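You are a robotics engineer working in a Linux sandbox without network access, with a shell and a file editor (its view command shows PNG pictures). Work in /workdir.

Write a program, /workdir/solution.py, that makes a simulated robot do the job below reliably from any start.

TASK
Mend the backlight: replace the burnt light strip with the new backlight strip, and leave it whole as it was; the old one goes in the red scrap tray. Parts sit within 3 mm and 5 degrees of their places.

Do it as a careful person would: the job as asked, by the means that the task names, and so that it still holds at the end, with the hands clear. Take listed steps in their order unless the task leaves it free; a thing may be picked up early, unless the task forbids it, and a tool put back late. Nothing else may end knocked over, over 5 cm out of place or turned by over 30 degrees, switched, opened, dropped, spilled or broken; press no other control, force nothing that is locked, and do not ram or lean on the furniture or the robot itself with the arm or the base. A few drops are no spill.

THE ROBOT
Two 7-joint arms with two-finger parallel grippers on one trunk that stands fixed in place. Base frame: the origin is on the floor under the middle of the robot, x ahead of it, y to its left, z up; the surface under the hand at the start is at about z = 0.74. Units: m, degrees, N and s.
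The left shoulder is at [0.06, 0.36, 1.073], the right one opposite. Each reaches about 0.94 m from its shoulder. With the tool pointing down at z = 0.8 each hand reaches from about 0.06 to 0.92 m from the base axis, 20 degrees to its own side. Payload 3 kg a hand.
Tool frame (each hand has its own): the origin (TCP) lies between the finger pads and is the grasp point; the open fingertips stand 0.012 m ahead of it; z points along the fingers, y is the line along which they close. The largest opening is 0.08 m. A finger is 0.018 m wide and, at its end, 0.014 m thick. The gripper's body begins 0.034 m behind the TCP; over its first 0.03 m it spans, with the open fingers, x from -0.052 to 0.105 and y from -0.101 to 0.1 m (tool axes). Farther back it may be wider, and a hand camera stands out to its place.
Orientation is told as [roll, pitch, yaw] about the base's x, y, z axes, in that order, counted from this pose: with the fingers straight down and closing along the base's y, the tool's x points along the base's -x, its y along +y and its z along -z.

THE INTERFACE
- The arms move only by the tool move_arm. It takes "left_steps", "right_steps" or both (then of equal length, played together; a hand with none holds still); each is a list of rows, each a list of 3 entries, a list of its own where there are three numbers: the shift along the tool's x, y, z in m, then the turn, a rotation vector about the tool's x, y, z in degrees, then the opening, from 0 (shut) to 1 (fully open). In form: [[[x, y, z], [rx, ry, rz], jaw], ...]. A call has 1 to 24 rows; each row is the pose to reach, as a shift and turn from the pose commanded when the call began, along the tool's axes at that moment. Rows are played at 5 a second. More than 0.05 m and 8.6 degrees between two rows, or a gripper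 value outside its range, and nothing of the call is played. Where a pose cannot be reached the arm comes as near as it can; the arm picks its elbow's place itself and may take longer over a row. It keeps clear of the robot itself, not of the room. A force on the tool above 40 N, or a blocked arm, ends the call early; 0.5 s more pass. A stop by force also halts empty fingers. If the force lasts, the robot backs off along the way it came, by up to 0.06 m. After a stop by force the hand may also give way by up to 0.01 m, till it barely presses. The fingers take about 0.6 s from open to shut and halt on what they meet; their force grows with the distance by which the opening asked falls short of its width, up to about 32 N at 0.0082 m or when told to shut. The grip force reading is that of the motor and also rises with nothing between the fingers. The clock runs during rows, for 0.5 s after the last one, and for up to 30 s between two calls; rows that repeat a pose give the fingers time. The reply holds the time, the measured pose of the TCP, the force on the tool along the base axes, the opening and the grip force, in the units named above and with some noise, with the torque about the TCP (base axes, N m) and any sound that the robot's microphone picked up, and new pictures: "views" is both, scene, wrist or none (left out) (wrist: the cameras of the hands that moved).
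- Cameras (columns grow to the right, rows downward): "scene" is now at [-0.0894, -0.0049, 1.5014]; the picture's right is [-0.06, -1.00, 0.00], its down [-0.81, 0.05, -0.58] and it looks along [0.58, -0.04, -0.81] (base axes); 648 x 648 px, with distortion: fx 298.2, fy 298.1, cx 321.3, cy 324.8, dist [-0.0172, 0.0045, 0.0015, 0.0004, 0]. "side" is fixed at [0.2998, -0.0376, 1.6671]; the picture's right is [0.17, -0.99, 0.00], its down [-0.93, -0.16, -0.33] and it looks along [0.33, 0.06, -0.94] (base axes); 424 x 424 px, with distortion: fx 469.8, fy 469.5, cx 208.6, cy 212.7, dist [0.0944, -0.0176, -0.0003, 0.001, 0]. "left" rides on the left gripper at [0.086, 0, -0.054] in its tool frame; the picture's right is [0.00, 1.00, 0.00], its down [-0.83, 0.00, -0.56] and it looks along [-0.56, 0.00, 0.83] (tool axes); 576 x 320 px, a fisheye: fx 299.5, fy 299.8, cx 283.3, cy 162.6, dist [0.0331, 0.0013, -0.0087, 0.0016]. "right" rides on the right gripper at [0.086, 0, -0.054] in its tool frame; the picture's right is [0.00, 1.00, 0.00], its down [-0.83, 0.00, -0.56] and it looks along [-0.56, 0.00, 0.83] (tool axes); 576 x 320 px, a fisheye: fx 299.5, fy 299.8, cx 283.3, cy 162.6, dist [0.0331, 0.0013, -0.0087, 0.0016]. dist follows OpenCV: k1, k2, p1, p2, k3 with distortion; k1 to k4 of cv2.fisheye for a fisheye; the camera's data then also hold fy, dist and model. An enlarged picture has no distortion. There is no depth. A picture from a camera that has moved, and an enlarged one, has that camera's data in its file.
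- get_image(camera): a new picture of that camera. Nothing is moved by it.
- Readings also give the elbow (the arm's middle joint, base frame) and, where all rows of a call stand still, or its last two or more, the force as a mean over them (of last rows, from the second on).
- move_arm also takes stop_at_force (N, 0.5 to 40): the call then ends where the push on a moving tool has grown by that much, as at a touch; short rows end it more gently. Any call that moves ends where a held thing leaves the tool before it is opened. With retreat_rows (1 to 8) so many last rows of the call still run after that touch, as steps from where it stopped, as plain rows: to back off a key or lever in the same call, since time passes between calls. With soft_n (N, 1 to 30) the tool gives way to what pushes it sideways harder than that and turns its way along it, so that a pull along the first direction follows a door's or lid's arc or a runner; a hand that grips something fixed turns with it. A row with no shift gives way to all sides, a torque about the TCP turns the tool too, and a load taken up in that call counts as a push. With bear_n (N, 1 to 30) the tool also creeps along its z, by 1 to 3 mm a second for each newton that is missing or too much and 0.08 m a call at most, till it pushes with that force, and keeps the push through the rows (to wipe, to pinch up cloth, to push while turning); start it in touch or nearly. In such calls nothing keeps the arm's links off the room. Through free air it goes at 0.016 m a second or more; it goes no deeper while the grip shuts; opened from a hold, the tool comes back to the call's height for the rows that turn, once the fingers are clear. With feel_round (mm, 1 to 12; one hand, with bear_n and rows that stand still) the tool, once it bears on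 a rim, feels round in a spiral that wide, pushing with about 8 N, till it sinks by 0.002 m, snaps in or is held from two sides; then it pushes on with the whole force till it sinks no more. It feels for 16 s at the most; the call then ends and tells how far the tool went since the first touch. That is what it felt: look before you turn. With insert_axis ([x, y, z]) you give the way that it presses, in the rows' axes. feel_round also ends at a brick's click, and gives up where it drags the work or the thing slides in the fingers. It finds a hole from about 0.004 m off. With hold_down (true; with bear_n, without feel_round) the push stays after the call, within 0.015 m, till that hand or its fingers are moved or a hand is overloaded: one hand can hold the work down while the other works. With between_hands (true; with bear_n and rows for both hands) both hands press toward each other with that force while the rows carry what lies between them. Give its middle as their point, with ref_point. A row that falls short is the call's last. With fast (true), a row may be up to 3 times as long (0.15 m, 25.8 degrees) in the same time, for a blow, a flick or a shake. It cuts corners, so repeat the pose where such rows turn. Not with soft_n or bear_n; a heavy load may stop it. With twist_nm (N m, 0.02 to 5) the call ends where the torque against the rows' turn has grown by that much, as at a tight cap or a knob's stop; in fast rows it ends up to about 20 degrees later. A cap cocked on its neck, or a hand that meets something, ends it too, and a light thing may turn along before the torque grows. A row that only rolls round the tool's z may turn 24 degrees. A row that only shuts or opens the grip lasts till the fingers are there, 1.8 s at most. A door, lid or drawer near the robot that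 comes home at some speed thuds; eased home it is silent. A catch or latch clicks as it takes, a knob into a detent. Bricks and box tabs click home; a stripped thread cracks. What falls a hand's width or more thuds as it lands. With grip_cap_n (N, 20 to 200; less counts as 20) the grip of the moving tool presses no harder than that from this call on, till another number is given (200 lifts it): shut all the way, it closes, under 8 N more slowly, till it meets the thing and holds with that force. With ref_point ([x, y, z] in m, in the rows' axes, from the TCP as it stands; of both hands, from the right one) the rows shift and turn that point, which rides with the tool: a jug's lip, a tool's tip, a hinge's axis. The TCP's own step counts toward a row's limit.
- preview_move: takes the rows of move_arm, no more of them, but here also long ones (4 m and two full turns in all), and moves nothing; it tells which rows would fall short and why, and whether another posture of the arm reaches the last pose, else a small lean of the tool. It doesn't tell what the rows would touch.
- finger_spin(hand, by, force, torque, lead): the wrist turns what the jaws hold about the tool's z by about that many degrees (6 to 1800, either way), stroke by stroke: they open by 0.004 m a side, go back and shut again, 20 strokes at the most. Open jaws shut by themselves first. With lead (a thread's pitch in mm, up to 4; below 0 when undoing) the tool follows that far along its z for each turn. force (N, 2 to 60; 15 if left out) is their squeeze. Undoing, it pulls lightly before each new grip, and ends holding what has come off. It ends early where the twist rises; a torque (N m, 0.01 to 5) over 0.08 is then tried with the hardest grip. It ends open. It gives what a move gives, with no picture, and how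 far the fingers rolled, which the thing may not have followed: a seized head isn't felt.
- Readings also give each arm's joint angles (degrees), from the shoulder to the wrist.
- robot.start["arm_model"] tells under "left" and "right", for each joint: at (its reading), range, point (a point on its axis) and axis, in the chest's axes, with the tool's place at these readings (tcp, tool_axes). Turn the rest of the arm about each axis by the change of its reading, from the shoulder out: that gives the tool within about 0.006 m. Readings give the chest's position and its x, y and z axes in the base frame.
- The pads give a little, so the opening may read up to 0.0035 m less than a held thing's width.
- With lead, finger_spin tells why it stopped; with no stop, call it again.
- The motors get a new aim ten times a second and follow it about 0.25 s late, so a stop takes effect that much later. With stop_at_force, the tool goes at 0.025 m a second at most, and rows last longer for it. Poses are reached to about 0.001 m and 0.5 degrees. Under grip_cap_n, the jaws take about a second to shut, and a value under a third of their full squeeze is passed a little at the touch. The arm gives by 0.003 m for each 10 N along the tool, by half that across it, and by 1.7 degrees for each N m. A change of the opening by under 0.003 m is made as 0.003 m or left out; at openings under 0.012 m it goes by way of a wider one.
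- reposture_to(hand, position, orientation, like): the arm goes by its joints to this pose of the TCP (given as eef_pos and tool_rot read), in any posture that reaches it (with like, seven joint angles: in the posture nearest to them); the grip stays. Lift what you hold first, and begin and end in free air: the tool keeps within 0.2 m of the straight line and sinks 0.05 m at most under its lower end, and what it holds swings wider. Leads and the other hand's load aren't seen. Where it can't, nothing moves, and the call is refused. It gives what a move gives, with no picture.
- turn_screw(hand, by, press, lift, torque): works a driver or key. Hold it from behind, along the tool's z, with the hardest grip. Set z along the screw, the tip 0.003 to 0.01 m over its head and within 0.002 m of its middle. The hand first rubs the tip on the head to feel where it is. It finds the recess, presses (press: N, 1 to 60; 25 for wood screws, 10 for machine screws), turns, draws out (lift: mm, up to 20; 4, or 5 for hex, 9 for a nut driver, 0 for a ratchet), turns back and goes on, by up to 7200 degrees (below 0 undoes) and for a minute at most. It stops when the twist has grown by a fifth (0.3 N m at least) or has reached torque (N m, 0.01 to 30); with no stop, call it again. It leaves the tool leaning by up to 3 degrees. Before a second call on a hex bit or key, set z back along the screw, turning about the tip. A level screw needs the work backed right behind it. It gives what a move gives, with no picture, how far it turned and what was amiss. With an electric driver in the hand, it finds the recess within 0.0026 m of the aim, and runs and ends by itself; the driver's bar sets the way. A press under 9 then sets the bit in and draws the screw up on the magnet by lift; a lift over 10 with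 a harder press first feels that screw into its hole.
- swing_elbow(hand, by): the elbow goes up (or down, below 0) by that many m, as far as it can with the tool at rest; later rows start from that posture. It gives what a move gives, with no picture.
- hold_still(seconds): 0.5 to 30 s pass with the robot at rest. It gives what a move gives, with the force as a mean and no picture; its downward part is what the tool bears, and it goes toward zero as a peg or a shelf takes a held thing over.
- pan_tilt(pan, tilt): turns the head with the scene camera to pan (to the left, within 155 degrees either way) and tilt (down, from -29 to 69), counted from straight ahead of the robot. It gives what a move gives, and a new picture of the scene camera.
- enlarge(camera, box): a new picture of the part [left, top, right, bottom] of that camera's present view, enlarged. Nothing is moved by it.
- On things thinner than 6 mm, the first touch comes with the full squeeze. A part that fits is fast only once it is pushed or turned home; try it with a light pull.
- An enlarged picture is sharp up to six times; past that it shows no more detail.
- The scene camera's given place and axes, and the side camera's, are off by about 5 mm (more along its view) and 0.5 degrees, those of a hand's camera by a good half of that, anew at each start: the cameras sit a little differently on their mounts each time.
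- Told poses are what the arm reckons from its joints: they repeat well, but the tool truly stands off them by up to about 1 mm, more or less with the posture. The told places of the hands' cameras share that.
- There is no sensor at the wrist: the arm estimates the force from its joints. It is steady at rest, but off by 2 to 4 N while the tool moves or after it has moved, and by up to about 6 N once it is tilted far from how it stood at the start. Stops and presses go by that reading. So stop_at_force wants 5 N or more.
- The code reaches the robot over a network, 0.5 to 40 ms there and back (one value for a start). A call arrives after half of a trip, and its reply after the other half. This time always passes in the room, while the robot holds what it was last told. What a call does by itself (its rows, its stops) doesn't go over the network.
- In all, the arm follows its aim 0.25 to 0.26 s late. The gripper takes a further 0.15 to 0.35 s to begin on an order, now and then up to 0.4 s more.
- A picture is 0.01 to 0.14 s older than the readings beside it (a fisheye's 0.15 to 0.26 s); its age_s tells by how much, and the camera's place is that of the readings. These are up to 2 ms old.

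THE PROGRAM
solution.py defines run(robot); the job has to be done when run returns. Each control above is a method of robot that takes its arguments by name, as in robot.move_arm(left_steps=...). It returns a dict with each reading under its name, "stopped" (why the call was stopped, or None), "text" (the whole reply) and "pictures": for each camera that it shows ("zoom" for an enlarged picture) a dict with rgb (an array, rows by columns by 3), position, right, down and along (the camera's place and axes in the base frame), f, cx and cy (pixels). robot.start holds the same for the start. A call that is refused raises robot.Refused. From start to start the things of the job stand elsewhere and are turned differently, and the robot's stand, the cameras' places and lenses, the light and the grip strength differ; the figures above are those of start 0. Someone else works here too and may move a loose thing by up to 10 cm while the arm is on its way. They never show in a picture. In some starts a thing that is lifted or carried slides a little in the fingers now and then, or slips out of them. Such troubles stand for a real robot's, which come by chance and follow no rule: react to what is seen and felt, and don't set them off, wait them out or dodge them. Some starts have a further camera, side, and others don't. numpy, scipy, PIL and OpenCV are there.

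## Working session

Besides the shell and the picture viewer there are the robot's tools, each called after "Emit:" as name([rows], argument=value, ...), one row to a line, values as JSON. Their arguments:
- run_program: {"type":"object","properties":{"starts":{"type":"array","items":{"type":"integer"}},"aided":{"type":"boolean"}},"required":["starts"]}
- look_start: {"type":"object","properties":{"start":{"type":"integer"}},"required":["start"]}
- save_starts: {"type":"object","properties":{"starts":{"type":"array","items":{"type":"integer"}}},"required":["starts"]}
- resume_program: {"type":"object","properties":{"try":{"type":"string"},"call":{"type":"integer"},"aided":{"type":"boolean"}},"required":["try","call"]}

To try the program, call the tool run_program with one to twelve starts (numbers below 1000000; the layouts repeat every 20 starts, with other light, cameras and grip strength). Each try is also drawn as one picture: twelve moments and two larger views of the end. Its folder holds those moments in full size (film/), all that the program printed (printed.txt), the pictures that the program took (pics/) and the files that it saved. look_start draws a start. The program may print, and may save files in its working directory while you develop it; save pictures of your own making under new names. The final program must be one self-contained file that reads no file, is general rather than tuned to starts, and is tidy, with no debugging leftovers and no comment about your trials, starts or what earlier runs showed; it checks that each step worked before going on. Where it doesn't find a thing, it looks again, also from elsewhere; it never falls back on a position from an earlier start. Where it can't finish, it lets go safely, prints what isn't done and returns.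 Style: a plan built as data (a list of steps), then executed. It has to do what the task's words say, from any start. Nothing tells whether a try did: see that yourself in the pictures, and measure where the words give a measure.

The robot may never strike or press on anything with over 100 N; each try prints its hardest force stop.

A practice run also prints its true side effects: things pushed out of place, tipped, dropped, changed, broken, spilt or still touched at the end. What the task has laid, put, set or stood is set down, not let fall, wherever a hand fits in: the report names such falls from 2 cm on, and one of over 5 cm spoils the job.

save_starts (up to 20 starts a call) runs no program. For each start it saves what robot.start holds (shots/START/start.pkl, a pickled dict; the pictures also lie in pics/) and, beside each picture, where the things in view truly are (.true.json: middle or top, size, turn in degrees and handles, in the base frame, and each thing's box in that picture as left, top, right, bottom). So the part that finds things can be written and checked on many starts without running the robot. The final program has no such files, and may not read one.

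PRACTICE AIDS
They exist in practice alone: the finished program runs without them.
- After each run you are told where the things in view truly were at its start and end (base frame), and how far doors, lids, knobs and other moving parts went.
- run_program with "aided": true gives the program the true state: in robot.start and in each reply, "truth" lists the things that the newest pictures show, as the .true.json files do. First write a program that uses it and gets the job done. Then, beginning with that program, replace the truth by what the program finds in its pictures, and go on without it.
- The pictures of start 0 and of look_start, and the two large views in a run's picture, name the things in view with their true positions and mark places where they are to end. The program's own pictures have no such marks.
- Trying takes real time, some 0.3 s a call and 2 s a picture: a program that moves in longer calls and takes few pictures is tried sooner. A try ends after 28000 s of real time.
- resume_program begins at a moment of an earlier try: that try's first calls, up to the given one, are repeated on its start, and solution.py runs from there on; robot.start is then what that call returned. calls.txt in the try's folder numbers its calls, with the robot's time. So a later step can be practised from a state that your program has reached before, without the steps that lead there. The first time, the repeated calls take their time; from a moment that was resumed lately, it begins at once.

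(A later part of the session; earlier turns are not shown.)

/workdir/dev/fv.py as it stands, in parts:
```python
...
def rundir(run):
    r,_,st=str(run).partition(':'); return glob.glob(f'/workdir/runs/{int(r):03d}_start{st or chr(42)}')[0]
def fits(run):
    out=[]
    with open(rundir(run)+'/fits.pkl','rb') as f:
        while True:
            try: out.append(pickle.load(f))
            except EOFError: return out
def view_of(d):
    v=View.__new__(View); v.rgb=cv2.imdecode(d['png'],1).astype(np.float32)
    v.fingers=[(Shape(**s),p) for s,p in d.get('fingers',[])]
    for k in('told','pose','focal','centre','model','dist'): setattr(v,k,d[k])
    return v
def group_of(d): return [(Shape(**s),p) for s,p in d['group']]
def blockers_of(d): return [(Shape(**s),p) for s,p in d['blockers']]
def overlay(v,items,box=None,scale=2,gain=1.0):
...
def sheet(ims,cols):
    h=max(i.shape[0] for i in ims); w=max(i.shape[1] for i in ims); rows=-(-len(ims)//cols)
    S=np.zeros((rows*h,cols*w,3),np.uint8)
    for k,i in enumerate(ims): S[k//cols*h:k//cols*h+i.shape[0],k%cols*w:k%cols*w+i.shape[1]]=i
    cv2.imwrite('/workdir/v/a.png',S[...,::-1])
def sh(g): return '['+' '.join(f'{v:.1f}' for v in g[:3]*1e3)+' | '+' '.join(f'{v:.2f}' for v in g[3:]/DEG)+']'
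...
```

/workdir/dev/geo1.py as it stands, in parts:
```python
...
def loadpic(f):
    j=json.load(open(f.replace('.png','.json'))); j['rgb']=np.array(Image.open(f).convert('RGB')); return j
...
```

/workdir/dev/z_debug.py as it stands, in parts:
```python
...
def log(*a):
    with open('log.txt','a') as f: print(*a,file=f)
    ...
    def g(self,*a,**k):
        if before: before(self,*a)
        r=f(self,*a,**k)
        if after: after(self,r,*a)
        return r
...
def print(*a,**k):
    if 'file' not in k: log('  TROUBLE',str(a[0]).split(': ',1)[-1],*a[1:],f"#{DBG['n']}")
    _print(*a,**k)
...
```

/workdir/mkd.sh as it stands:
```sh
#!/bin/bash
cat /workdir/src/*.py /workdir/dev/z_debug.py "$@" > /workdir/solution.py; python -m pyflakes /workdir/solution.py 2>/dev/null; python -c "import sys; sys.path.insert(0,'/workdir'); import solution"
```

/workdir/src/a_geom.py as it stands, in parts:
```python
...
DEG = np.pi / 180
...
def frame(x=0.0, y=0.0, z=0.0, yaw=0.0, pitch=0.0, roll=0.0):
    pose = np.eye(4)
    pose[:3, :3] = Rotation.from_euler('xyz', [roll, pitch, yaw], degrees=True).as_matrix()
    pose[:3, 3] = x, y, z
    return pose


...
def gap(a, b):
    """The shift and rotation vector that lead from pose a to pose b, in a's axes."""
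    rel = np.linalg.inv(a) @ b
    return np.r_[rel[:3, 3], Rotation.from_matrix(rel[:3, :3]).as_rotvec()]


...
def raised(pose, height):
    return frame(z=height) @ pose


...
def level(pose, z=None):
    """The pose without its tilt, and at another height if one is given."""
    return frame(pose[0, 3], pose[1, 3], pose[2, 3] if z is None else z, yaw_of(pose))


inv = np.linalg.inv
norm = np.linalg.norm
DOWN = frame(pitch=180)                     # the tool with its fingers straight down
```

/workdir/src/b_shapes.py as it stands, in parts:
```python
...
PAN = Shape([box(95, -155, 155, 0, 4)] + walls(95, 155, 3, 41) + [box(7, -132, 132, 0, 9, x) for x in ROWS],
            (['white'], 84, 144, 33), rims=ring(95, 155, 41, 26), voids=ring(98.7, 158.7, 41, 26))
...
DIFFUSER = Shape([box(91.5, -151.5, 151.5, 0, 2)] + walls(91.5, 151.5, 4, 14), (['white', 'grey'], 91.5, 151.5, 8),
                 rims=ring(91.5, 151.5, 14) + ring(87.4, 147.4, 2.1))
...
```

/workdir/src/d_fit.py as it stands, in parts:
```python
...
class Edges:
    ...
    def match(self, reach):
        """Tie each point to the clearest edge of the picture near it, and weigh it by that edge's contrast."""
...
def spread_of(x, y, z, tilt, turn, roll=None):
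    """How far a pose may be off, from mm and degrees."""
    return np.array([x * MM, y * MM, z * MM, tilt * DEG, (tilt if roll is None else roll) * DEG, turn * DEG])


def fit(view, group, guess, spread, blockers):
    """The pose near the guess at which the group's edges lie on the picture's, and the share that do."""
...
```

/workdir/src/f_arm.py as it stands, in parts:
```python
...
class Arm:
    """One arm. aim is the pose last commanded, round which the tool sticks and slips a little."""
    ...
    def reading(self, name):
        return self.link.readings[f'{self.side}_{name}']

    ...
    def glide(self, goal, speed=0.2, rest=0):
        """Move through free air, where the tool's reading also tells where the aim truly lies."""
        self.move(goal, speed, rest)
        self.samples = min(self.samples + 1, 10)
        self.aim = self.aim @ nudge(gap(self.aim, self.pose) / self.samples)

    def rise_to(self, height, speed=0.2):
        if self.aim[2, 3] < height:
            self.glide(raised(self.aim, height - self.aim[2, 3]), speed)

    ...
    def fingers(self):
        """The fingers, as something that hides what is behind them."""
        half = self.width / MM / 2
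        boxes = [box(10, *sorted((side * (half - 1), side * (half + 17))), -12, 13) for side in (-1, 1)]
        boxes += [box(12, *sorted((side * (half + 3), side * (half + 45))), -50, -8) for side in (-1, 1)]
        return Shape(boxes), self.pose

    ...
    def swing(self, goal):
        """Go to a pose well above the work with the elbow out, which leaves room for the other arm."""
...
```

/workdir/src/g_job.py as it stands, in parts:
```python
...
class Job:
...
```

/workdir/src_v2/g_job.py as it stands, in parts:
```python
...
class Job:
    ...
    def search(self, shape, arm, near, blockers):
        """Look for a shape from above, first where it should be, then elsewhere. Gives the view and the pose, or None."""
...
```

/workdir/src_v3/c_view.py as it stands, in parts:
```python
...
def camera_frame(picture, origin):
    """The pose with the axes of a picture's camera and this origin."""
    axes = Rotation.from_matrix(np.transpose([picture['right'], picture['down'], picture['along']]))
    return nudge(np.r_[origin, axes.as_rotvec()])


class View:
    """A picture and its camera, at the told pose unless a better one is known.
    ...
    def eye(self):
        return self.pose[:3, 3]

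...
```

```bash
cd /workdir; python - <<'E'
import json,glob,pickle,numpy as np
for s in range(20):
    t=json.load(open(glob.glob(f'shots/{s}/pics/*scene.true.json')[0]))
    t=t if isinstance(t,list) else t.get('things',t)
    p=[x for x in t if 'pan' in x['name']][0]; st=pickle.load(open(f'shots/{s}/start.pkl','rb'))
    print(s,p.get('middle',p.get('centre'))[:2],st['chest position'],end=' | ')
print(); print(st['arm_model']['right'])
E
cat dev/x_flat.py | head -20
```

```text
0 [0.647, -0.14] [0.0001, 0.0, 1.0731] | 1 [0.597, -0.09] [-0.0003, 0.0, 1.073] | 2 [0.497, -0.04] [-0.0001, -0.0001, 1.073] | 3 [0.647, -0.09] [0.0001, 0.0, 1.073] | 4 [0.547, -0.14] [0.0, -0.0, 1.073] | 5 [0.547, -0.14] [0.0001, 0.0003, 1.0729] | 6 [0.497, -0.04] [-0.0001, -0.0001, 1.0731] | 7 [0.547, -0.09] [-0.0, 0.0, 1.073] | 8 [0.547, -0.14] [0.0001, 0.0, 1.073] | 9 [0.547, -0.09] [0.0002, -0.0001, 1.073] | 10 [0.547, -0.09] [-0.0, -0.0002, 1.073] | 11 [0.647, -0.09] [-0.0, 0.0, 1.073] | 12 [0.547, -0.14] [0.0001, 0.0, 1.0732] | 13 [0.547, -0.14] [0.0, 0.0001, 1.073] | 14 [0.647, -0.19] [-0.0001, 0.0, 1.0729] | 15 [0.497, -0.04] [0.0, -0.0001, 1.0731] | 16 [0.597, -0.14] [-0.0001, -0.0, 1.0731] | 17 [0.497, -0.04] [0.0001, -0.0, 1.0731] | 18 [0.547, -0.14] [0.0001, -0.0, 1.073] | 19 [0.547, -0.14] [0.0, -0.0001, 1.0729] | 
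{'at': [2.48, 0.42, 0.92, 118.21, 0.05, 61.41, 3.51], 'range': [[-164.0, 164.0], [-99.0, 99.0], [-164.0, 164.0], [6.0, 174.0], [-164.0, 164.0], [-33.0, 179.0], [-209.0, 119.0]], 'point': [[0.06, -0.36, 0.0], [0.06, -0.36, 0.0], [0.0623, -0.3599, 0.316], [0.1447, -0.355, 0.3154], [0.5206, -0.3326, 0.2038], [0.5206, -0.3326, 0.2038], [0.6084, -0.3274, 0.0967]], 'axis': [[0.0, 0.0, 1.0], [-0.0433, 0.9991, 0.0], [0.0074, 0.0003, 1.0], [-0.0593, 0.9982, 0.0001], [0.8762, 0.0521, -0.4792], [-0.0589, 0.9983, 0.0009], [-0.0008, 0.0009, -1.0]], 'slides': [False, False, False, False, False, False, False], 'tcp': [0.6083, -0.3273, -0.0033], 'tool_axes': [[-1.0, 0.0023, 0.0008], [0.0023, 1.0, 0.0009], [-0.0008, 0.0009, -1.0]]}
# experiment: pick the burnt strip up again where it lies flat, and seat the last bar 4 mm off along its length
_plan=Job.plan
def plan(self):
    st=_plan(self); k=[i for i,s in enumerate(st) if s[0].startswith('scrap')][0]
    def again(part):
        if not DBG.get('again'): DBG['again']=1; part.astray=True; self.scrap(part)
        elif part.in_hand is not None or part.pose is None or abs((inv(self.tray)@part.pose)[0,3])>.03: self.scrap(part)
        else: part.astray=False
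    def skew():
        self.bars[0].seat=self.bars[0].seat; _p=self.peck
        self.peck=lambda part,goal:_p(part,goal@frame(0,0.0045))
    return st[:k+1]+[('again',again,self.burnt)]+st[k+1:-2]+[('skew',skew)]+st[-2:]
Job.plan=plan
```

```bash
cd /workdir; cat > dev/x_reach.py <<'E'

def run(robot):
    job=Job(robot); arm=job.right; L=job.link
    job.left.opening=0; job.left.glide(frame(0.45,0.45,1.0)@DOWN)
    def pv(goal,n=None):
        way=gap(arm.aim,goal); n=n or int(min(24,np.ceil(max(norm(way[:3])/0.015,norm(way[3:])/(8*DEG),1))))
        rows=[[(way[:3]*k/n).tolist(),(way[3:]*k/n/DEG).tolist(),arm.opening/.08] for k in range(1,n+1)]
        t=robot.preview_move(right_steps=rows)['text']
        m=re.search(r'row (\d+)',t)
        return 'ok' if not m else f"{m[1]}/{n}"+('B' if 'body' in t else 'x')
    for op in (0,0.024):
      arm.opening=op
      for yaw in (90,0,45):
        for y in (-0.43,-0.235):
            arm.swing(frame(0.47,y,0.9,yaw)@DOWN); out=[]
            for z in (0.81,0.835,0.88,0.95,1.03):
                arm.glide(frame(0.47,y,z,yaw)@DOWN)
                out.append(f"{z}:"+pv(frame(0.23,y,z,yaw)@DOWN,24))
            log(op,yaw,y,out)
    arm.opening=0
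    for pitch in (0,-1.4,1.4):
        arm.swing(frame(0.4965,-0.191,0.87,0)@DOWN); arm.glide(frame(0.4965,-0.191,0.809,0)@DOWN)
        arm.glide(frame(0.3725,-0.43,0.809,90,pitch)@DOWN,0.1)
        log('joints',arm.reading('joint angles'),arm.reading('elbow'))
        a=arm.aim
        log(pitch,'up',pv(raised(a,.024)),'up1',pv(raised(a,.024),1),'up.2',pv(raised(a,.2)),'out',pv(frame(.04)@a),'outup',pv(frame(.04,0,.024)@a))
        try: arm.glide(raised(a,.024))
        except Trouble as t: log('T',t)
        log('joints',arm.reading('joint angles'),arm.reading('elbow'))
        try: arm.glide(frame(.04)@arm.aim); arm.rise_to(.9)
        except Trouble as t: log('T2',t)
        log('joints',arm.reading('joint angles'),arm.reading('elbow'),arm.reading('eef_pos'))
E
./mkd.sh dev/x_reach.py
```

```text
(no output)
```

Emit:
run_program(starts=[17])

```text
start 17: the program ran to its end; ended at 132 s after 178 calls; force stops 0; side effects: none; picture: runs/028_start17/film.png
truly, at the start (base frame, m): new backlight strip middle [0.467, 0.185, 0.763], turned 0.0 degrees; framed diffuser middle [0.497, -0.04, 0.782], turned -90.0 degrees; long rim bar middle [0.406, -0.04, 0.786], turned -90.0 degrees; long rim bar middle [0.588, -0.04, 0.786], turned -90.0 degrees; short rim bar middle [0.497, 0.111, 0.786], turned -90.0 degrees; short rim bar middle [0.497, -0.191, 0.786], turned -90.0 degrees; backlight scrap top [0.467, 0.295, 0.752], turned -90.0 degrees; red scrap tray middle [0.467, 0.295, 0.759], turned -90.0 degrees; leaflet middle [0.773, -0.146, 0.873], turned -83.0 degrees; backlight pan middle [0.497, -0.04, 0.768], turned -90.0 degrees; repair board middle [0.467, -0.07, 0.749], turned -90.0 degrees; yellow cloth middle [0.67, 0.534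, 0.76], its own corners [[0.577, 0.604, 0.741], [0.612, 0.502, 0.741], [0.732, 0.439, 0.741], [0.663, 0.62, 0.758]], 22% lying open
truly, at the end (base frame, m): new backlight strip middle [0.467, 0.185, 0.763], turned 0.0 degrees; framed diffuser middle [0.497, -0.04, 0.782], turned -90.0 degrees; long rim bar middle [0.406, -0.04, 0.786], turned -90.0 degrees; long rim bar middle [0.588, -0.04, 0.786], turned -90.0 degrees; short rim bar middle [0.497, 0.111, 0.786], turned -90.0 degrees; short rim bar middle [0.497, -0.191, 0.786], turned -90.0 degrees; backlight scrap top [0.467, 0.295, 0.752], turned -90.0 degrees; white lead plug middle [0.596, -0.593, 0.752], turned 0.0 degrees; red scrap tray middle [0.467, 0.295, 0.759], turned -90.0 degrees; yellow cloth middle [0.67, 0.534, 0.76], its own corners [[0.577, 0.604, 0.741], [0.612, 0.502, 0.741], [0.732, 0.439, 0.741], [0.663, 0.62, 0.758]], 22% lying open; white lead middle [0.69, -0.593, 0.751]; lead board middle [0.69, -0.648, 0.744], turned -90.0 degrees; grey lead middle [0.69, -0.653, 0.751]; repair board middle [0.467, -0.07, 0.749], turned -90.0 degrees; blue lead middle [0.69, -0.708, 0.75]; backlight pan middle [0.497, -0.04, 0.768], turned -90.0 degrees
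```

```bash
cd /workdir; cut -c1-250 runs/028_start17/log.txt
```

```text
0 90 -0.43 ['0.81:14/24B', '0.835:17/24x', '0.88:14/24B', '0.95:17/24B', '1.03:23/24B']
0 90 -0.235 ['0.81:16/24B', '0.835:19/24x', '0.88:19/24x', '0.95:19/24B', '1.03:ok']
0 0 -0.43 ['0.81:14/24B', '0.835:17/24x', '0.88:14/24B', '0.95:17/24B', '1.03:22/24B']
0 0 -0.235 ['0.81:16/24B', '0.835:19/24x', '0.88:19/24x', '0.95:19/24B', '1.03:ok']
0 45 -0.43 ['0.81:14/24B', '0.835:17/24x', '0.88:14/24B', '0.95:17/24B', '1.03:ok']
0 45 -0.235 ['0.81:16/24B', '0.835:19/24x', '0.88:19/24x', '0.95:19/24B', '1.03:ok']
0.024 90 -0.43 ['0.81:14/24B', '0.835:17/24x', '0.88:14/24B', '0.95:17/24B', '1.03:23/24B']
0.024 90 -0.235 ['0.81:16/24B', '0.835:19/24x', '0.88:19/24x', '0.95:20/24B', '1.03:ok']
0.024 0 -0.43 ['0.81:14/24B', '0.835:17/24x', '0.88:14/24B', '0.95:17/24B', '1.03:22/24B']
0.024 0 -0.235 ['0.81:16/24B', '0.835:19/24x', '0.88:19/24x', '0.95:19/24B', '1.03:ok']
0.024 45 -0.43 ['0.81:14/24B', '0.835:17/24x', '0.88:14/24B', '0.95:17/24B', '1.03:ok']
0.024 45 -0.235 ['0.81:16/24B', '0.835:19/24x', '0.88:19/24x', '0.95:19/24B', '1.03:ok']
joints [-110.2, 38.1, 77.0, 161.9, -79.4, 37.6, -50.1] [0.063, -0.5849, 1.31]
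0 up 1/2B up1 1/1B up.2 1/14B out ok outup ok
  #77 t=98.4 right hand out of reach, approached as far as the arm can: row 1 (row 1: the arm would meet the robot's body; short by 0.024 m and 0.0 degrees)
  #78 t=99.2 right hand out of reach, approached as far as the arm can: row 1
  #79 t=99.9 right hand out of reach, approached as far as the arm can: row 1 (row 1: the arm would meet the robot's body; short by 0.024 m and 0.0 degrees)
  #80 t=100.8 right hand out of reach, approached as far as the arm can: row 1
  #81 t=101.5 right hand out of reach, approached as far as the arm can: row 1 (row 1: the arm would meet the robot's body; short by 0.024 m and 0.0 degrees)
T the right arm cannot reach
joints [-110.0, 38.1, 77.0, 161.9, -79.3, 37.6, -49.8] [0.064, -0.5842, 1.3101]
joints [-122.0, 44.7, 101.2, 158.3, -60.6, 52.3, -59.2] [0.017, -0.582, 1.3092] [0.4121, -0.4298, 0.8998]
joints [-110.8, 39.3, 76.8, 161.7, -78.5, 37.9, -51.5] [0.0591, -0.589, 1.305]
-1.4 up 1/2B up1 1/1B up.2 1/14B out ok outup ok
  #87 t=112.5 right hand out of reach, approached as far as the arm can: row 1 (row 1: the arm would meet the robot's body; short by 0.023 m and 0.0 degrees)
  #88 t=113.3 right hand out of reach, approached as far as the arm can: row 1
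  #89 t=114.0 right hand out of reach, approached as far as the arm can: row 1 (row 1: the arm would meet the robot's body; short by 0.023 m and 0.0 degrees)
  #90 t=114.9 right hand out of reach, approached as far as the arm can: row 1
  #91 t=115.6 right hand out of reach, approached as far as the arm can: row 1 (row 1: the arm would meet the robot's body; short by 0.023 m and 0.0 degrees)
T the right arm cannot reach
joints [-111.1, 39.2, 77.2, 161.8, -78.4, 37.8, -51.5] [0.0578, -0.589, 1.3058]
joints [-122.2, 45.5, 100.7, 158.2, -60.0, 52.2, -60.3] [0.0139, -0.5849, 1.3048] [0.4125, -0.4301, 0.9001]
joints [-110.2, 39.5, 77.7, 161.8, -81.3, 39.8, -47.9] [0.0621, -0.5891, 1.3061]
1.4 up 1/2B up1 1/1B up.2 1/14B out ok outup ok
  #97 t=126.5 right hand out of reach, approached as far as the arm can: row 1 (row 1: the arm would meet the robot's body; short by 0.024 m and 0.0 degrees)
  #98 t=127.4 right hand out of reach, approached as far as the arm can: row 1
  #99 t=128.1 right hand out of reach, approached as far as the arm can: row 1 (row 1: the arm would meet the robot's body; short by 0.024 m and 0.0 degrees)
  #100 t=129.0 right hand out of reach, approached as far as the arm can: row 1
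  #101 t=129.7 right hand out of reach, approached as far as the arm can: row 1 (row 1: the arm would meet the robot's body; short by 0.024 m and 0.0 degrees)
T the right arm cannot reach
joints [-110.0, 39.4, 77.7, 161.7, -81.2, 39.9, -47.6] [0.0621, -0.5891, 1.3061]
joints [-121.4, 45.2, 101.3, 158.3, -62.2, 53.5, -57.3] [0.018, -0.584, 1.3069] [0.4123, -0.4297, 0.8995]
```

```bash
cd /workdir; cat dev/fv.py dev/geo1.py; ls runs/027_start1/pics | sed -n '1,6p;200,206p'; sed -n 612,618p runs/027_start1/calls.txt | cut -c1-150; cat runs/027_start1/pics/$(ls runs/027_start1/pics | grep json | sed -n 80p); python - <<'E'
import glob,re,collections
S=collections.defaultdict(list)
for d in glob.glob('/workdir/runs/025_*')+glob.glob('/workdir/runs/027_*'):
    for l in open(d+'/log.txt'):
        if l.startswith('=='): w=l.split(); step=w[1][:3]+'-'+''.join(x[0] for x in w[2:-2])
        if m:=re.match(r'  held .* s=([\d.]+)/(\d+)',l): S[step].append((float(m[1]),int(m[2])))
import numpy as np
for k,v in S.items(): v=np.array(v); print(k,len(v),np.percentile(v[:,0],[0,5,25,50]).round(2),np.median(v[:,1]))
E
```

```text
"""fv.py run f1 f2 ... : overlay of logged fits"""
import sys,glob,pickle,numpy as np,cv2
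sys.path.insert(0,'/workdir/dev')
G={}
exec(''.join(open(f).read() for f in sorted(glob.glob('/workdir/src/*.py'))),G); globals().update(G)
def rundir(run):
    r,_,st=str(run).partition(':'); return glob.glob(f'/workdir/runs/{int(r):03d}_start{st or chr(42)}')[0]
def fits(run):
    out=[]
    with open(rundir(run)+'/fits.pkl','rb') as f:
        while True:
            try: out.append(pickle.load(f))
            except EOFError: return out
def view_of(d):
    v=View.__new__(View); v.rgb=cv2.imdecode(d['png'],1).astype(np.float32)
    v.fingers=[(Shape(**s),p) for s,p in d.get('fingers',[])]
    for k in('told','pose','focal','centre','model','dist'): setattr(v,k,d[k])
    return v
def group_of(d): return [(Shape(**s),p) for s,p in d['group']]
def blockers_of(d): return [(Shape(**s),p) for s,p in d['blockers']]
def overlay(v,items,box=None,scale=2,gain=1.0):
    im=np.clip(255*(v.rgb/255)**(1/gain),0,255).astype(np.uint8)
    if box is None: box=(0,0,im.shape[1],im.shape[0])
    im=cv2.resize(im[box[1]:box[3],box[0]:box[2]],None,fx=scale,fy=scale,interpolation=cv2.INTER_CUBIC)
    for group,pose,bl in items:
        e=Edges(v,group,pose,bl); px=e.runs[:,4].copy(); e.match(1.5); ok=(e.weights>0.4)&(abs(e.misses(pose))<1)
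        for p,o in zip(px,ok):
            q=((p-box[:2]+.5)*scale-.5)*16
            cv2.circle(im,(int(q[0]),int(q[1])),24,(0,255,0) if o else (255,0,0),-1,cv2.LINE_AA,4)
    return im
def sheet(ims,cols):
    h=max(i.shape[0] for i in ims); w=max(i.shape[1] for i in ims); rows=-(-len(ims)//cols)
    S=np.zeros((rows*h,cols*w,3),np.uint8)
    for k,i in enumerate(ims): S[k//cols*h:k//cols*h+i.shape[0],k%cols*w:k%cols*w+i.shape[1]]=i
    cv2.imwrite('/workdir/v/a.png',S[...,::-1])
def sh(g): return '['+' '.join(f'{v:.1f}' for v in g[:3]*1e3)+' | '+' '.join(f'{v:.2f}' for v in g[3:]/DEG)+']'
if __name__=='__main__':
    F=fits(sys.argv[1]); ims=[]; box=None; scale=1.2; cols=2; gain=1
    for a in sys.argv[2:]:
        if '=' in a: exec(a); continue
        ds=[F[int(k)] for k in a.split('+')]
        im=overlay(view_of(ds[0]),[(group_of(d),d['result'],blockers_of(d)) for d in ds],box,scale,gain)
        cv2.putText(im,a,(4,16),0,.5,(255,255,0),1); ims.append(im)
    sheet(ims,cols)
import sys,json,glob,os; sys.path.insert(0,'/workdir')
import numpy as np, cv2
from PIL import Image
def loadpic(f):
    j=json.load(open(f.replace('.png','.json'))); j['rgb']=np.array(Image.open(f).convert('RGB')); return j
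def src(*names):
    g={}
    exec(compile(''.join(open(f).read() for f in sorted(glob.glob('/workdir/src/*.py')) if not names or os.path.basename(f)[0] in names),'src','exec'),g); return g
def rect(G,v,org,ex,ey,w,h,res=0.0001,tick=0.001,gain=1.0):
    """plane picture: origin org, axes ex (right), ey (down)"""
    a=np.arange(int(w/res))*res; b=np.arange(int(h/res))*res
    P=np.array(org)+a[None,:,None]*np.array(ex)+b[:,None,None]*np.array(ey)
    uv=v.project(P); im=G['sample'](v.rgb,uv); im[~v.shows(uv)]=0
    im=np.clip(255*(np.clip(im,0,255)/255*gain)**0.8,0,255).astype(np.uint8).copy()
    for k in range(int(w/tick)+1):
        x=int(round(k*tick/res)); cv2.line(im,(x,0),(x,14 if k%5==0 else 6),(255,255,0))
        if k%5==0: cv2.putText(im,str(round(k*tick*1000)),(x+2,26),0,0.4,(255,255,0))
    for k in range(int(h/tick)+1):
        y=int(round(k*tick/res)); cv2.line(im,(0,y),(14 if k%5==0 else 6,y),(255,255,0))
        if k%5==0: cv2.putText(im,str(round(k*tick*1000)),(16,y+4),0,0.4,(255,255,0))
    return im
def save(ims,cols,f='/workdir/v/a.png'):
    w=max(i.shape[1] for i in ims);h=max(i.shape[0] for i in ims)
    W=np.zeros((h*((len(ims)+cols-1)//cols),w*cols,3),np.uint8)
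    for k,i in enumerate(ims): W[(k//cols)*h:(k//cols)*h+i.shape[0],(k%cols)*w:(k%cols)*w+i.shape[1]]=i
    Image.fromarray(W).save(f)
000_left.json
000_left.png
000_right.json
000_right.png
000_scene.json
000_scene.png
786_right.png
789_right.json
789_right.png
792_right.json
792_right.png
796_right.json
796_right.png
612 844.8 s move_arm
613 845.9 s hold_still
614 845.9 s get_image
615 849.6 s move_arm
616 850.7 s hold_still
617 850.7 s get_image
618 851.4 s move_arm
{"position": [0.5094, -0.1764, 0.8668], "right": [-1.0, 0.0062, 0.003], "down": [0.0068, 0.8265, 0.563], "along": [0.0009, 0.563, -0.8265], "f": 299.5, "cx": 283.3, "cy": 162.6, "fy": 299.8, "dist": [0.0331, 0.0013, -0.0087, 0.0016], "model": "fisheye", "age_s": 0.165}set-rrb 35 [0.92 0.92 0.92 0.96] 26.0
set-lrb 34 [0.37 0.81 0.92 0.93] 26.0
set-nrb 34 [0.84 0.88 0.92 0.94] 24.0
set-frb 33 [0.83 0.88 0.92 0.92] 24.0
scr-bs 21 [0.88 0.88 0.92 0.95] 50.0
put-ns 26 [0.73 0.76 0.81 0.89] 49.0
put-frb 23 [0.79 0.88 0.92 0.96] 24.0
put-nrb 19 [0.72 0.86 0.92 0.92] 24.0
put-lrb 16 [0.85 0.86 0.88 0.92] 26.0
put-rrb 16 [0.92 0.92 0.92 0.96] 26.0
```

```bash
cd /workdir; cat > dev/hv.py <<'E'
"""views of held parts rebuilt from a try's pictures"""
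import sys,re,json,ast; sys.path.insert(0,'/workdir/dev')
from fv import *
from geo1 import loadpic
def trace(run):
    T={}
    for l in open(rundir(run)+'/trace.txt'):
        m=re.findall(r"\('([lr])', (\[.*?\]), (\[.*?\]), (\[.*?\]), ([-\d.e]+)\)",l)
        T[int(l.split()[0])]={s:(frame(*ast.literal_eval(p),*ast.literal_eval(r)[::-1])@DOWN,float(w)) for s,p,r,f,w in m}
    return T
class Run:
    def __init__(s,run): s.run=run; s.T=trace(run); s.F=fits(run); s.d=rundir(run)
    def pic(s,n):
        f=glob.glob(f'{s.d}/pics/{n:03d}_*.png')[0]; return loadpic(f),'l' if 'left' in f else 'r'
    def view(s,n):
        p,side=s.pic(n); tool,w=s.T[n][side]
        ref=[d for d in s.F[12:] if s.pic(d['n'])[1]==side][0]; q,_=s.pic(ref['n'])
        mount=inv(camera_frame(q,s.T[ref['n']][side][0][:3,3]))@ref['pose']
        class A: width=w; pose=tool
        return View(p,camera_frame(p,tool[:3,3])@mount,[Arm.fingers(A)]),tool
    def pan(s,n): return level([d for d in s.F if d['n']<=n and len(d['group'][0][0]['voids']) and d['support']>.7][-1]['result'])
E
cat > dev/t22.py <<'E'
from hv import *
import time
ims=[]
for run,ns in (('27:1',(614,617,623,641,661)),('27:16',(539,))):
    R=Run(run)
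    for n in ns:
        try: v,tool=R.view(n)
        except IndexError: print('none',n,sorted(glob.glob(R.d+'/pics/5[34]*.png'))); continue
        guess=tool@inv(frame(-0.0895,0,0.0152,90)@DOWN); g=[(DIFFUSER,np.eye(4))]; bl=[(PAN,R.pan(n))]
        t=time.time(); pose,s=fit(v,g,guess,spread_of(0.4,0.4,4,1,0.2,2),bl)
        print(n,sh(gap(guess,pose)),round(s,2),round(time.time()-t,1))
        ims.append(overlay(v,[(g,pose,bl)],None,1.2))
sheet(ims,2)
E
cd dev; python t22.py
```

```text
none 614 ['/workdir/runs/027_start1/pics/533_left.png', '/workdir/runs/027_start1/pics/536_left.png', '/workdir/runs/027_start1/pics/549_right.png']
none 617 ['/workdir/runs/027_start1/pics/533_left.png', '/workdir/runs/027_start1/pics/536_left.png', '/workdir/runs/027_start1/pics/549_right.png']
none 623 ['/workdir/runs/027_start1/pics/533_left.png', '/workdir/runs/027_start1/pics/536_left.png', '/workdir/runs/027_start1/pics/549_right.png']
none 641 ['/workdir/runs/027_start1/pics/533_left.png', '/workdir/runs/027_start1/pics/536_left.png', '/workdir/runs/027_start1/pics/549_right.png']
none 661 ['/workdir/runs/027_start1/pics/533_left.png', '/workdir/runs/027_start1/pics/536_left.png', '/workdir/runs/027_start1/pics/549_right.png']
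none 539 ['/workdir/runs/027_start16/pics/540_left.png', '/workdir/runs/027_start16/pics/544_left.png']Traceback (most recent call last):
  File "/workdir/dev/t22.py", line 13, in <module>
    sheet(ims,2)
    ~~~~~^^^^^^^
  File "/workdir/dev/fv.py", line 32, in sheet
    h=max(i.shape[0] for i in ims); w=max(i.shape[1] for i in ims); rows=-(-len(ims)//cols)
ValueError: max() iterable argument is empty
```

View /workdir/v/a.png

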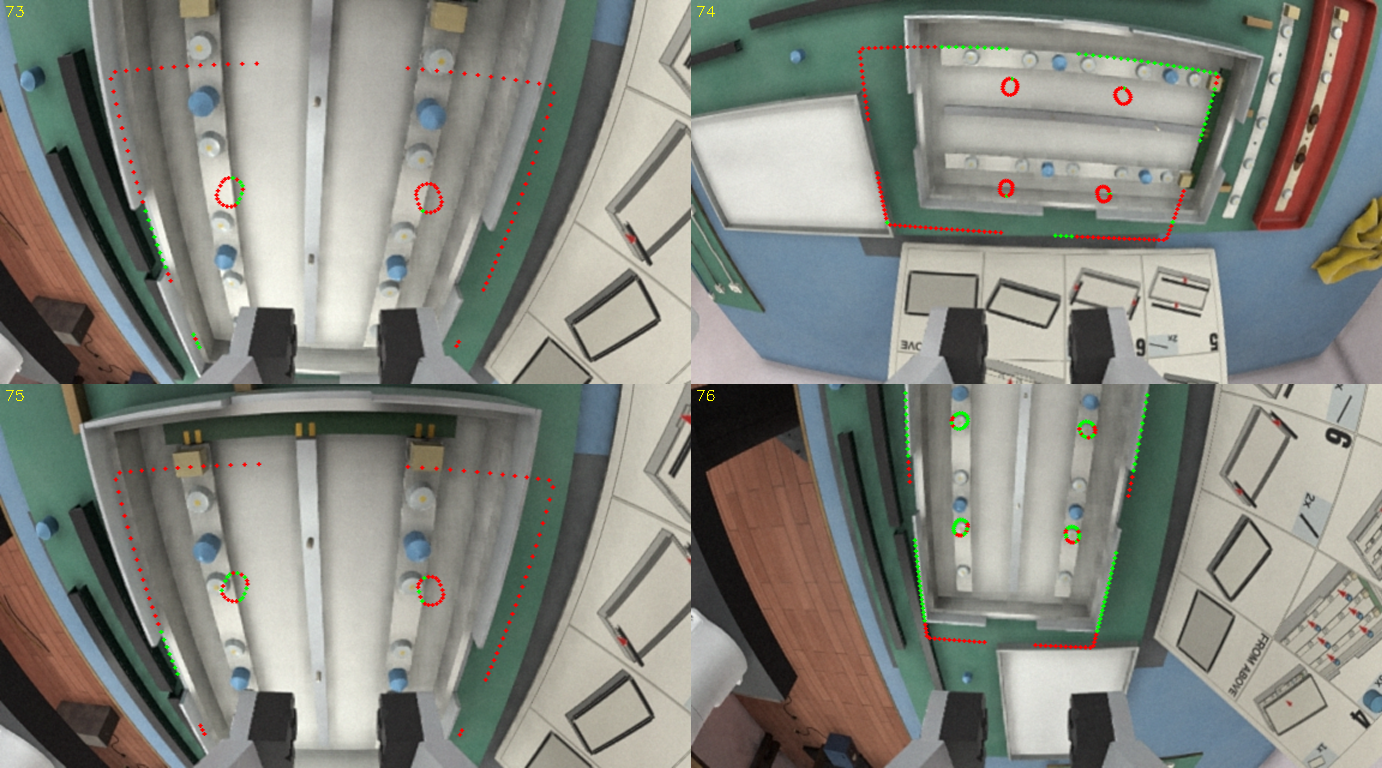

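```bash
cd /workdir; ls runs/027_start1/pics | grep png | tr '\n' ' ' | cut -c600-1500; echo; grep get_image runs/027_start1/calls.txt | awk '{printf $1" "}' | cut -c200-600
```

```text
442_right.png 454_left.png 457_left.png 464_left.png 468_left.png 477_left.png 480_left.png 484_left.png 491_left.png 500_left.png 503_left.png 512_left.png 522_left.png 526_left.png 533_left.png 536_left.png 549_right.png 553_right.png 560_right.png 563_right.png 582_left.png 586_left.png 593_left.png 596_left.png 614_right.png 618_right.png 630_right.png 635_right.png 645_right.png 654_right.png 658_right.png 665_right.png 668_right.png 675_right.png 678_right.png 684_right.png 687_right.png 693_right.png 696_right.png 702_right.png 705_right.png 713_right.png 716_right.png 725_right.png 728_right.png 731_right.png 734_right.png 737_right.png 740_right.png 743_right.png 746_right.png 749_right.png 753_right.png 759_right.png 762_right.png 786_right.png 789_right.png 792_right.png 796_right.png 799_right.png 805_right.png 808_right.png 811_right.png 814_right.png 817_right.png 820_right.

 489 501 505 512 515 533 537 544 547 564 568 580 584 594 603 607 614 617 623 626 632 635 641 644 650 653 661 664 672 675 678 681 684 687 690 693 696 699 705 708 731 734 737 740 743 749 752 755 758 761 764 767 772 775 778 781 784 787 792 795 798 801 804 807 
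```

```bash
cd /workdir/dev; python - <<'E'
s=open('hv.py').read()
s=s.replace("""s.d=rundir(run)
""","""s.d=rundir(run); s.P=dict(zip([int(l.split()[0]) for l in open(s.d+'/trace.txt') if ' get_image ' in l],[f for f in sorted(glob.glob(s.d+'/pics/*t.png'),key=lambda f:int(f.split('/')[-1].split('_')[0])) if '/000_' not in f]))
""").replace("f=glob.glob(f'{s.d}/pics/{n:03d}_*.png')[0]","f=s.P[n]")
open('hv.py','w').write(s)
E
grep -A14 'DROP diffuser' ../runs/027_start16/log.txt | cut -c1-150; sed -i 's/(539,)/(541,545)/; s/except IndexError/except KeyError/; s/sorted(glob.glob(R.d+.\/pics\/5\[34\]\*.png.))/[k for k in R.P if abs(k-n)<9]/' t22.py; python t22.py
```

```text
  DROP diffuser across 0.93 [0, 0, 49] 0 #537
  TROUBLE dropped. #537
  hold T(-2,-27,-50 yaw 0 tilt 9) w=3.3
  let go z=8.5
  ## MOVED backlight pan [14. -8.  0.] -88.0
  pan r #551 f76 [0.5 -5.4 0.1 | -0.00 -0.00 1.93] s=0.42/119 
  spot pan #554 p30 s=0.66 [12.0 -8.0 0.0 | 0.00 0.00 1.50] 
  pan r #554 f77 [1.1 0.2 0.0 | -0.00 0.02 1.04] s=0.99/216 
  pan r #557 f78 [0.5 0.2 0.2 | -0.01 0.00 -0.01] s=0.95/118 T(1,-0,-1 yaw -0 tilt 0)
  spot diffuser #560 p31 s=0.66 [2.1 -32.0 0.0 | 0.00 0.00 -0.00] T(-2,4,-0 yaw 0 tilt 0)
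  spot diffuser #560 p32 s=0.92 [-5.9 -26.0 0.0 | 0.00 0.00 -0.00] T(6,-2,-15 yaw 0 tilt 0)
  spot diffuser #560 p33 s=0.80 [-11.9 -34.0 0.0 | 0.00 0.00 1.50] T(12,6,-30 yaw -1 tilt 0)
  spot diffuser #560 p34 s=0.67 [-9.9 -34.0 0.0 | 0.00 0.00 1.50] T(10,6,-45 yaw -1 tilt 0)
  part #560 f79 [-2.4 4.1 -0.3 | 0.00 0.01 0.01] s=1.00/278 T(1,-0,-0 yaw 0 tilt 0) w=24.4
  GUESSES diffuser [([39, -344, 0], 0), ([39, -344, 0], 0)]
614 [-0.1 -0.0 -2.2 | -0.10 0.11 -0.16] 1.0 0.1
617 [-0.6 -0.1 -10.5 | -0.33 1.22 -0.16] 0.82 0.1
623 [-0.7 0.0 -11.7 | 0.01 1.51 -0.14] 0.84 0.1
641 [-0.3 -0.1 -4.2 | -1.63 0.10 -0.10] 0.67 0.1
661 [-0.7 -0.0 -12.1 | -0.11 0.91 -0.11] 0.89 0.1
none 541 [535, 542]
none 545 [542, 551]
```

View /workdir/v/a.png

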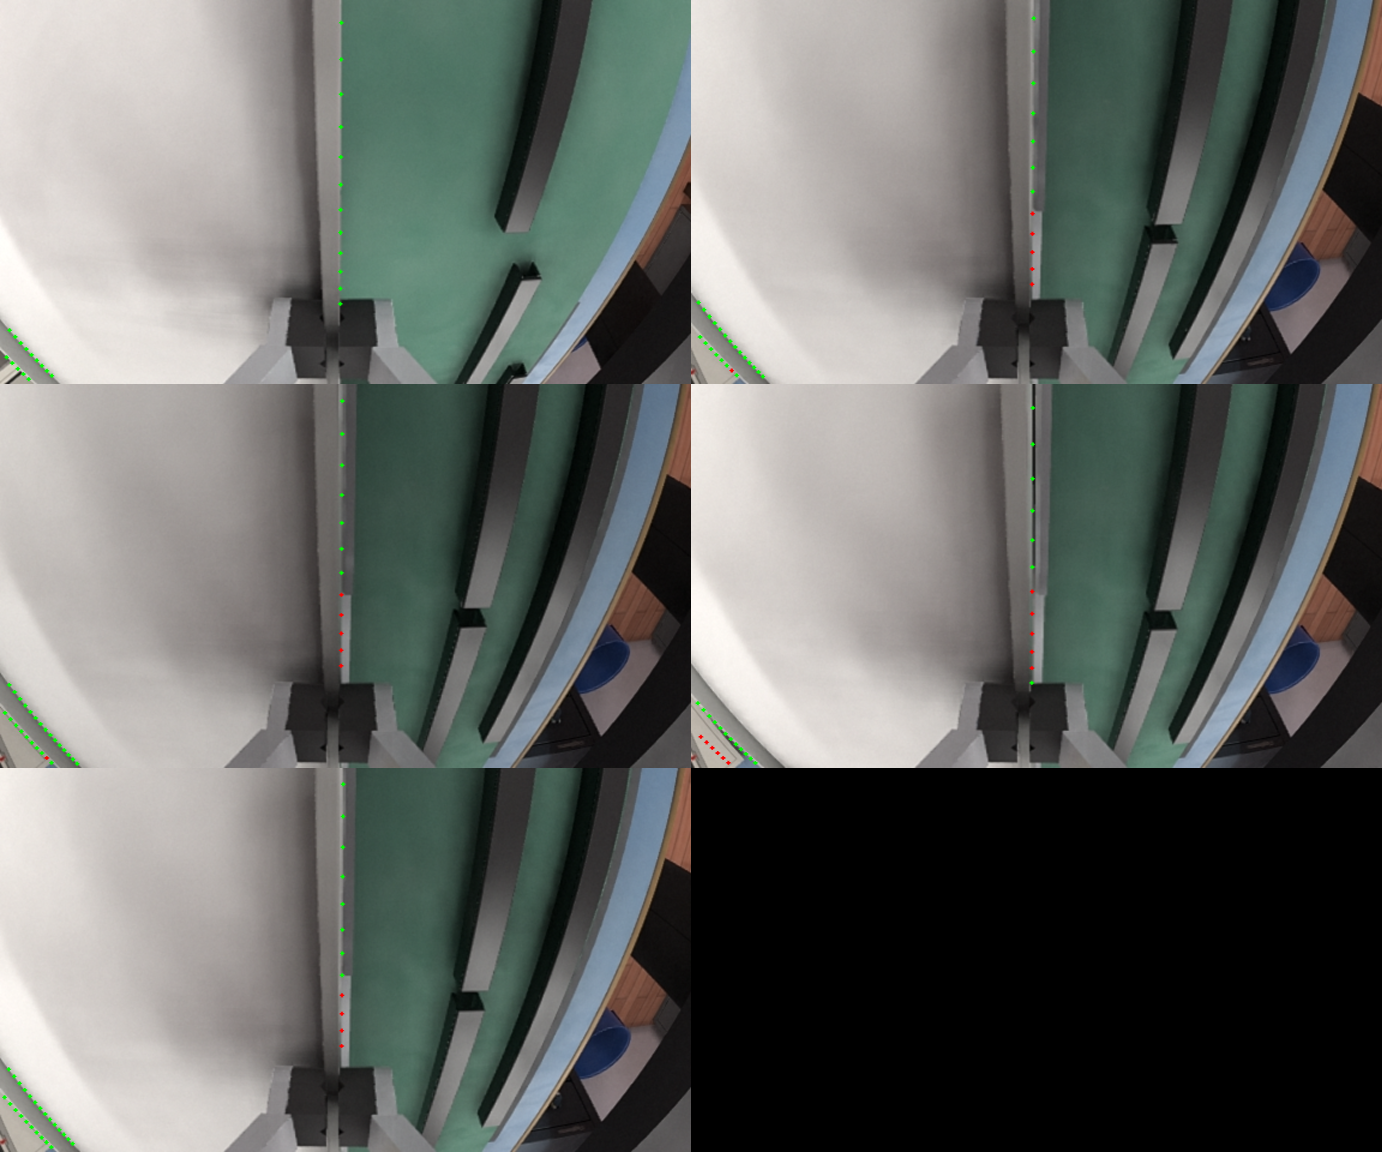

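```bash
cd /workdir/dev; cat > t23.py <<'E'
from fv import *
import re,time,collections
from multiprocessing import Pool
def one(run):
    F=fits(run); out=[]
    for l in open(rundir(run)+'/log.txt'):
        if l.startswith('=='): w=l.split(); step=w[1][:3]+'-'+''.join(x[0] for x in w[2:-2])[-2:]+('L' if w[2] in('near','far') else '')
        m=re.match(r'  held #\d+ f(\d+)',l)
        if not m: continue
        d=F[int(m[1])]
        if d['support']<.7: continue
        v=view_of(d); sp=d['spread'].copy(); sp[2]=0.0025; r=[]
        for dz in (0,0.005,0.008):
            t=time.time(); p,s=fit(v,group_of(d),d['guess']@frame(z=dz),sp,blockers_of(d)); g=gap(d['result'],p)
            r.append([*(g[:3]*1e3),*(g[3:]/DEG),s-d['support'],time.time()-t])
        p,s=fit(v,group_of(d),d['guess']@frame(z=.005),d['spread'],blockers_of(d)); g=gap(d['result'],p); r.append([*(g[:3]*1e3),*(g[3:]/DEG),s,0])
        out.append((step,r))
    return out
S=collections.defaultdict(list)
for o in Pool(4).map(one,['25:%d'%s for s in (0,2,4,5,10,13,15)]+['27:1','27:16']):
    for k,r in o: S[k].append(r)
np.set_printoptions(precision=2,suppress=True,linewidth=200)
for k,v in S.items():
    v=np.array(v); print(k,len(v))
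    for i in range(4): print('   ',i,v[:,i].mean(0),np.abs(v[:,i,:6]).max(0))
E
nproc; python t23.py
```

```text
2
set-rb 36
    0 [-0.    0.01  0.53  0.1   0.    0.01  0.    0.13] [0.08 0.52 1.02 0.93 0.   0.08]
    1 [0.   0.04 1.   0.12 0.   0.01 0.   0.12] [0.13 0.38 1.53 1.39 0.   0.12]
    2 [ 0.01  0.04  1.43  0.12  0.    0.02 -0.01  0.12] [0.39 0.81 4.22 1.65 0.01 0.18]
    3 [0.33 0.11 4.82 0.14 0.01 0.02 0.61 0.  ] [0.68 0.95 5.05 4.02 0.02 0.4 ]
set-rbL 37
    0 [-0.02  0.    0.82  0.39 -0.    0.01  0.01  0.06] [0.14 0.13 2.21 1.16 0.01 0.1 ]
    1 [-0.03  0.05  1.77  0.83  0.    0.02  0.    0.06] [0.17 0.13 3.67 1.83 0.01 0.14]
    2 [-0.02  0.11  2.78  1.27  0.    0.01 -0.01  0.06] [0.38 0.2  5.45 2.65 0.02 0.16]
    3 [0.   0.02 4.9  0.93 0.   0.02 0.65 0.  ] [0.63 0.15 5.02 2.38 0.02 0.22]
scr-bs 17
    0 [ 0.    0.   -0.    0.   -0.    0.    0.    0.87] [0.   0.01 0.02 0.02 0.01 0.  ]
    1 [ 0.02 -0.06  0.48 -0.4  -0.01  0.01 -0.02  0.64] [0.23 0.6  3.44 3.4  0.11 0.18]
    2 [ 0.21 -0.13  2.68 -1.44 -0.04  0.11 -0.21  0.58] [0.75 0.31 5.77 3.2  0.38 0.42]
    3 [ 0.02 -0.11  0.94 -0.71 -0.01  0.01  0.88  0.  ] [0.27 0.49 3.46 3.24 0.13 0.2 ]
put-ns 20
    0 [ 0.    0.   -0.01  0.01  0.    0.    0.    0.73] [0.   0.02 0.11 0.11 0.01 0.  ]
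    1 [-0.   -0.02  0.12 -0.11 -0.01 -0.   -0.    0.56] [0.02 0.07 0.31 0.3  0.03 0.02]
    2 [-0.12 -0.    1.26 -0.39 -0.02 -0.   -0.1   0.46] [1.04 0.77 6.49 1.61 0.13 0.18]
    3 [-0.03 -0.08  0.75 -0.57  0.   -0.02  0.86  0.  ] [0.78 0.3  4.57 2.   0.15 0.4 ]
put-rbL 38
    0 [-0.05 -0.01  0.69  0.44 -0.    0.02 -0.    0.05] [0.47 0.04 2.74 1.39 0.02 0.17]
    1 [-0.08  0.01  1.37  0.76 -0.    0.02 -0.    0.05] [1.01 0.08 5.75 1.97 0.03 0.2 ]
    2 [ 0.01  0.03  3.04  0.95  0.    0.03 -0.03  0.05] [1.04 0.16 6.96 2.24 0.03 0.21]
    3 [ 0.02 -0.03  4.85  1.36  0.    0.    0.75  0.  ] [0.93 0.12 5.19 4.08 0.03 0.3 ]
put-rb 32
    0 [ 0.03  0.03  0.79  0.06  0.    0.02 -0.    0.1 ] [0.55 1.18 4.64 1.64 0.02 0.22]
    1 [ 0.03  0.01  1.27  0.05  0.    0.03 -0.    0.1 ] [0.6  1.02 5.29 2.03 0.02 0.26]
    2 [ 0.13  0.04  2.31  0.1   0.    0.03 -0.01  0.09] [0.75 0.97 6.2  2.65 0.02 0.26]
    3 [0.24 0.05 4.88 0.05 0.01 0.02 0.71 0.  ] [0.72 1.09 5.11 4.03 0.02 0.23]
```

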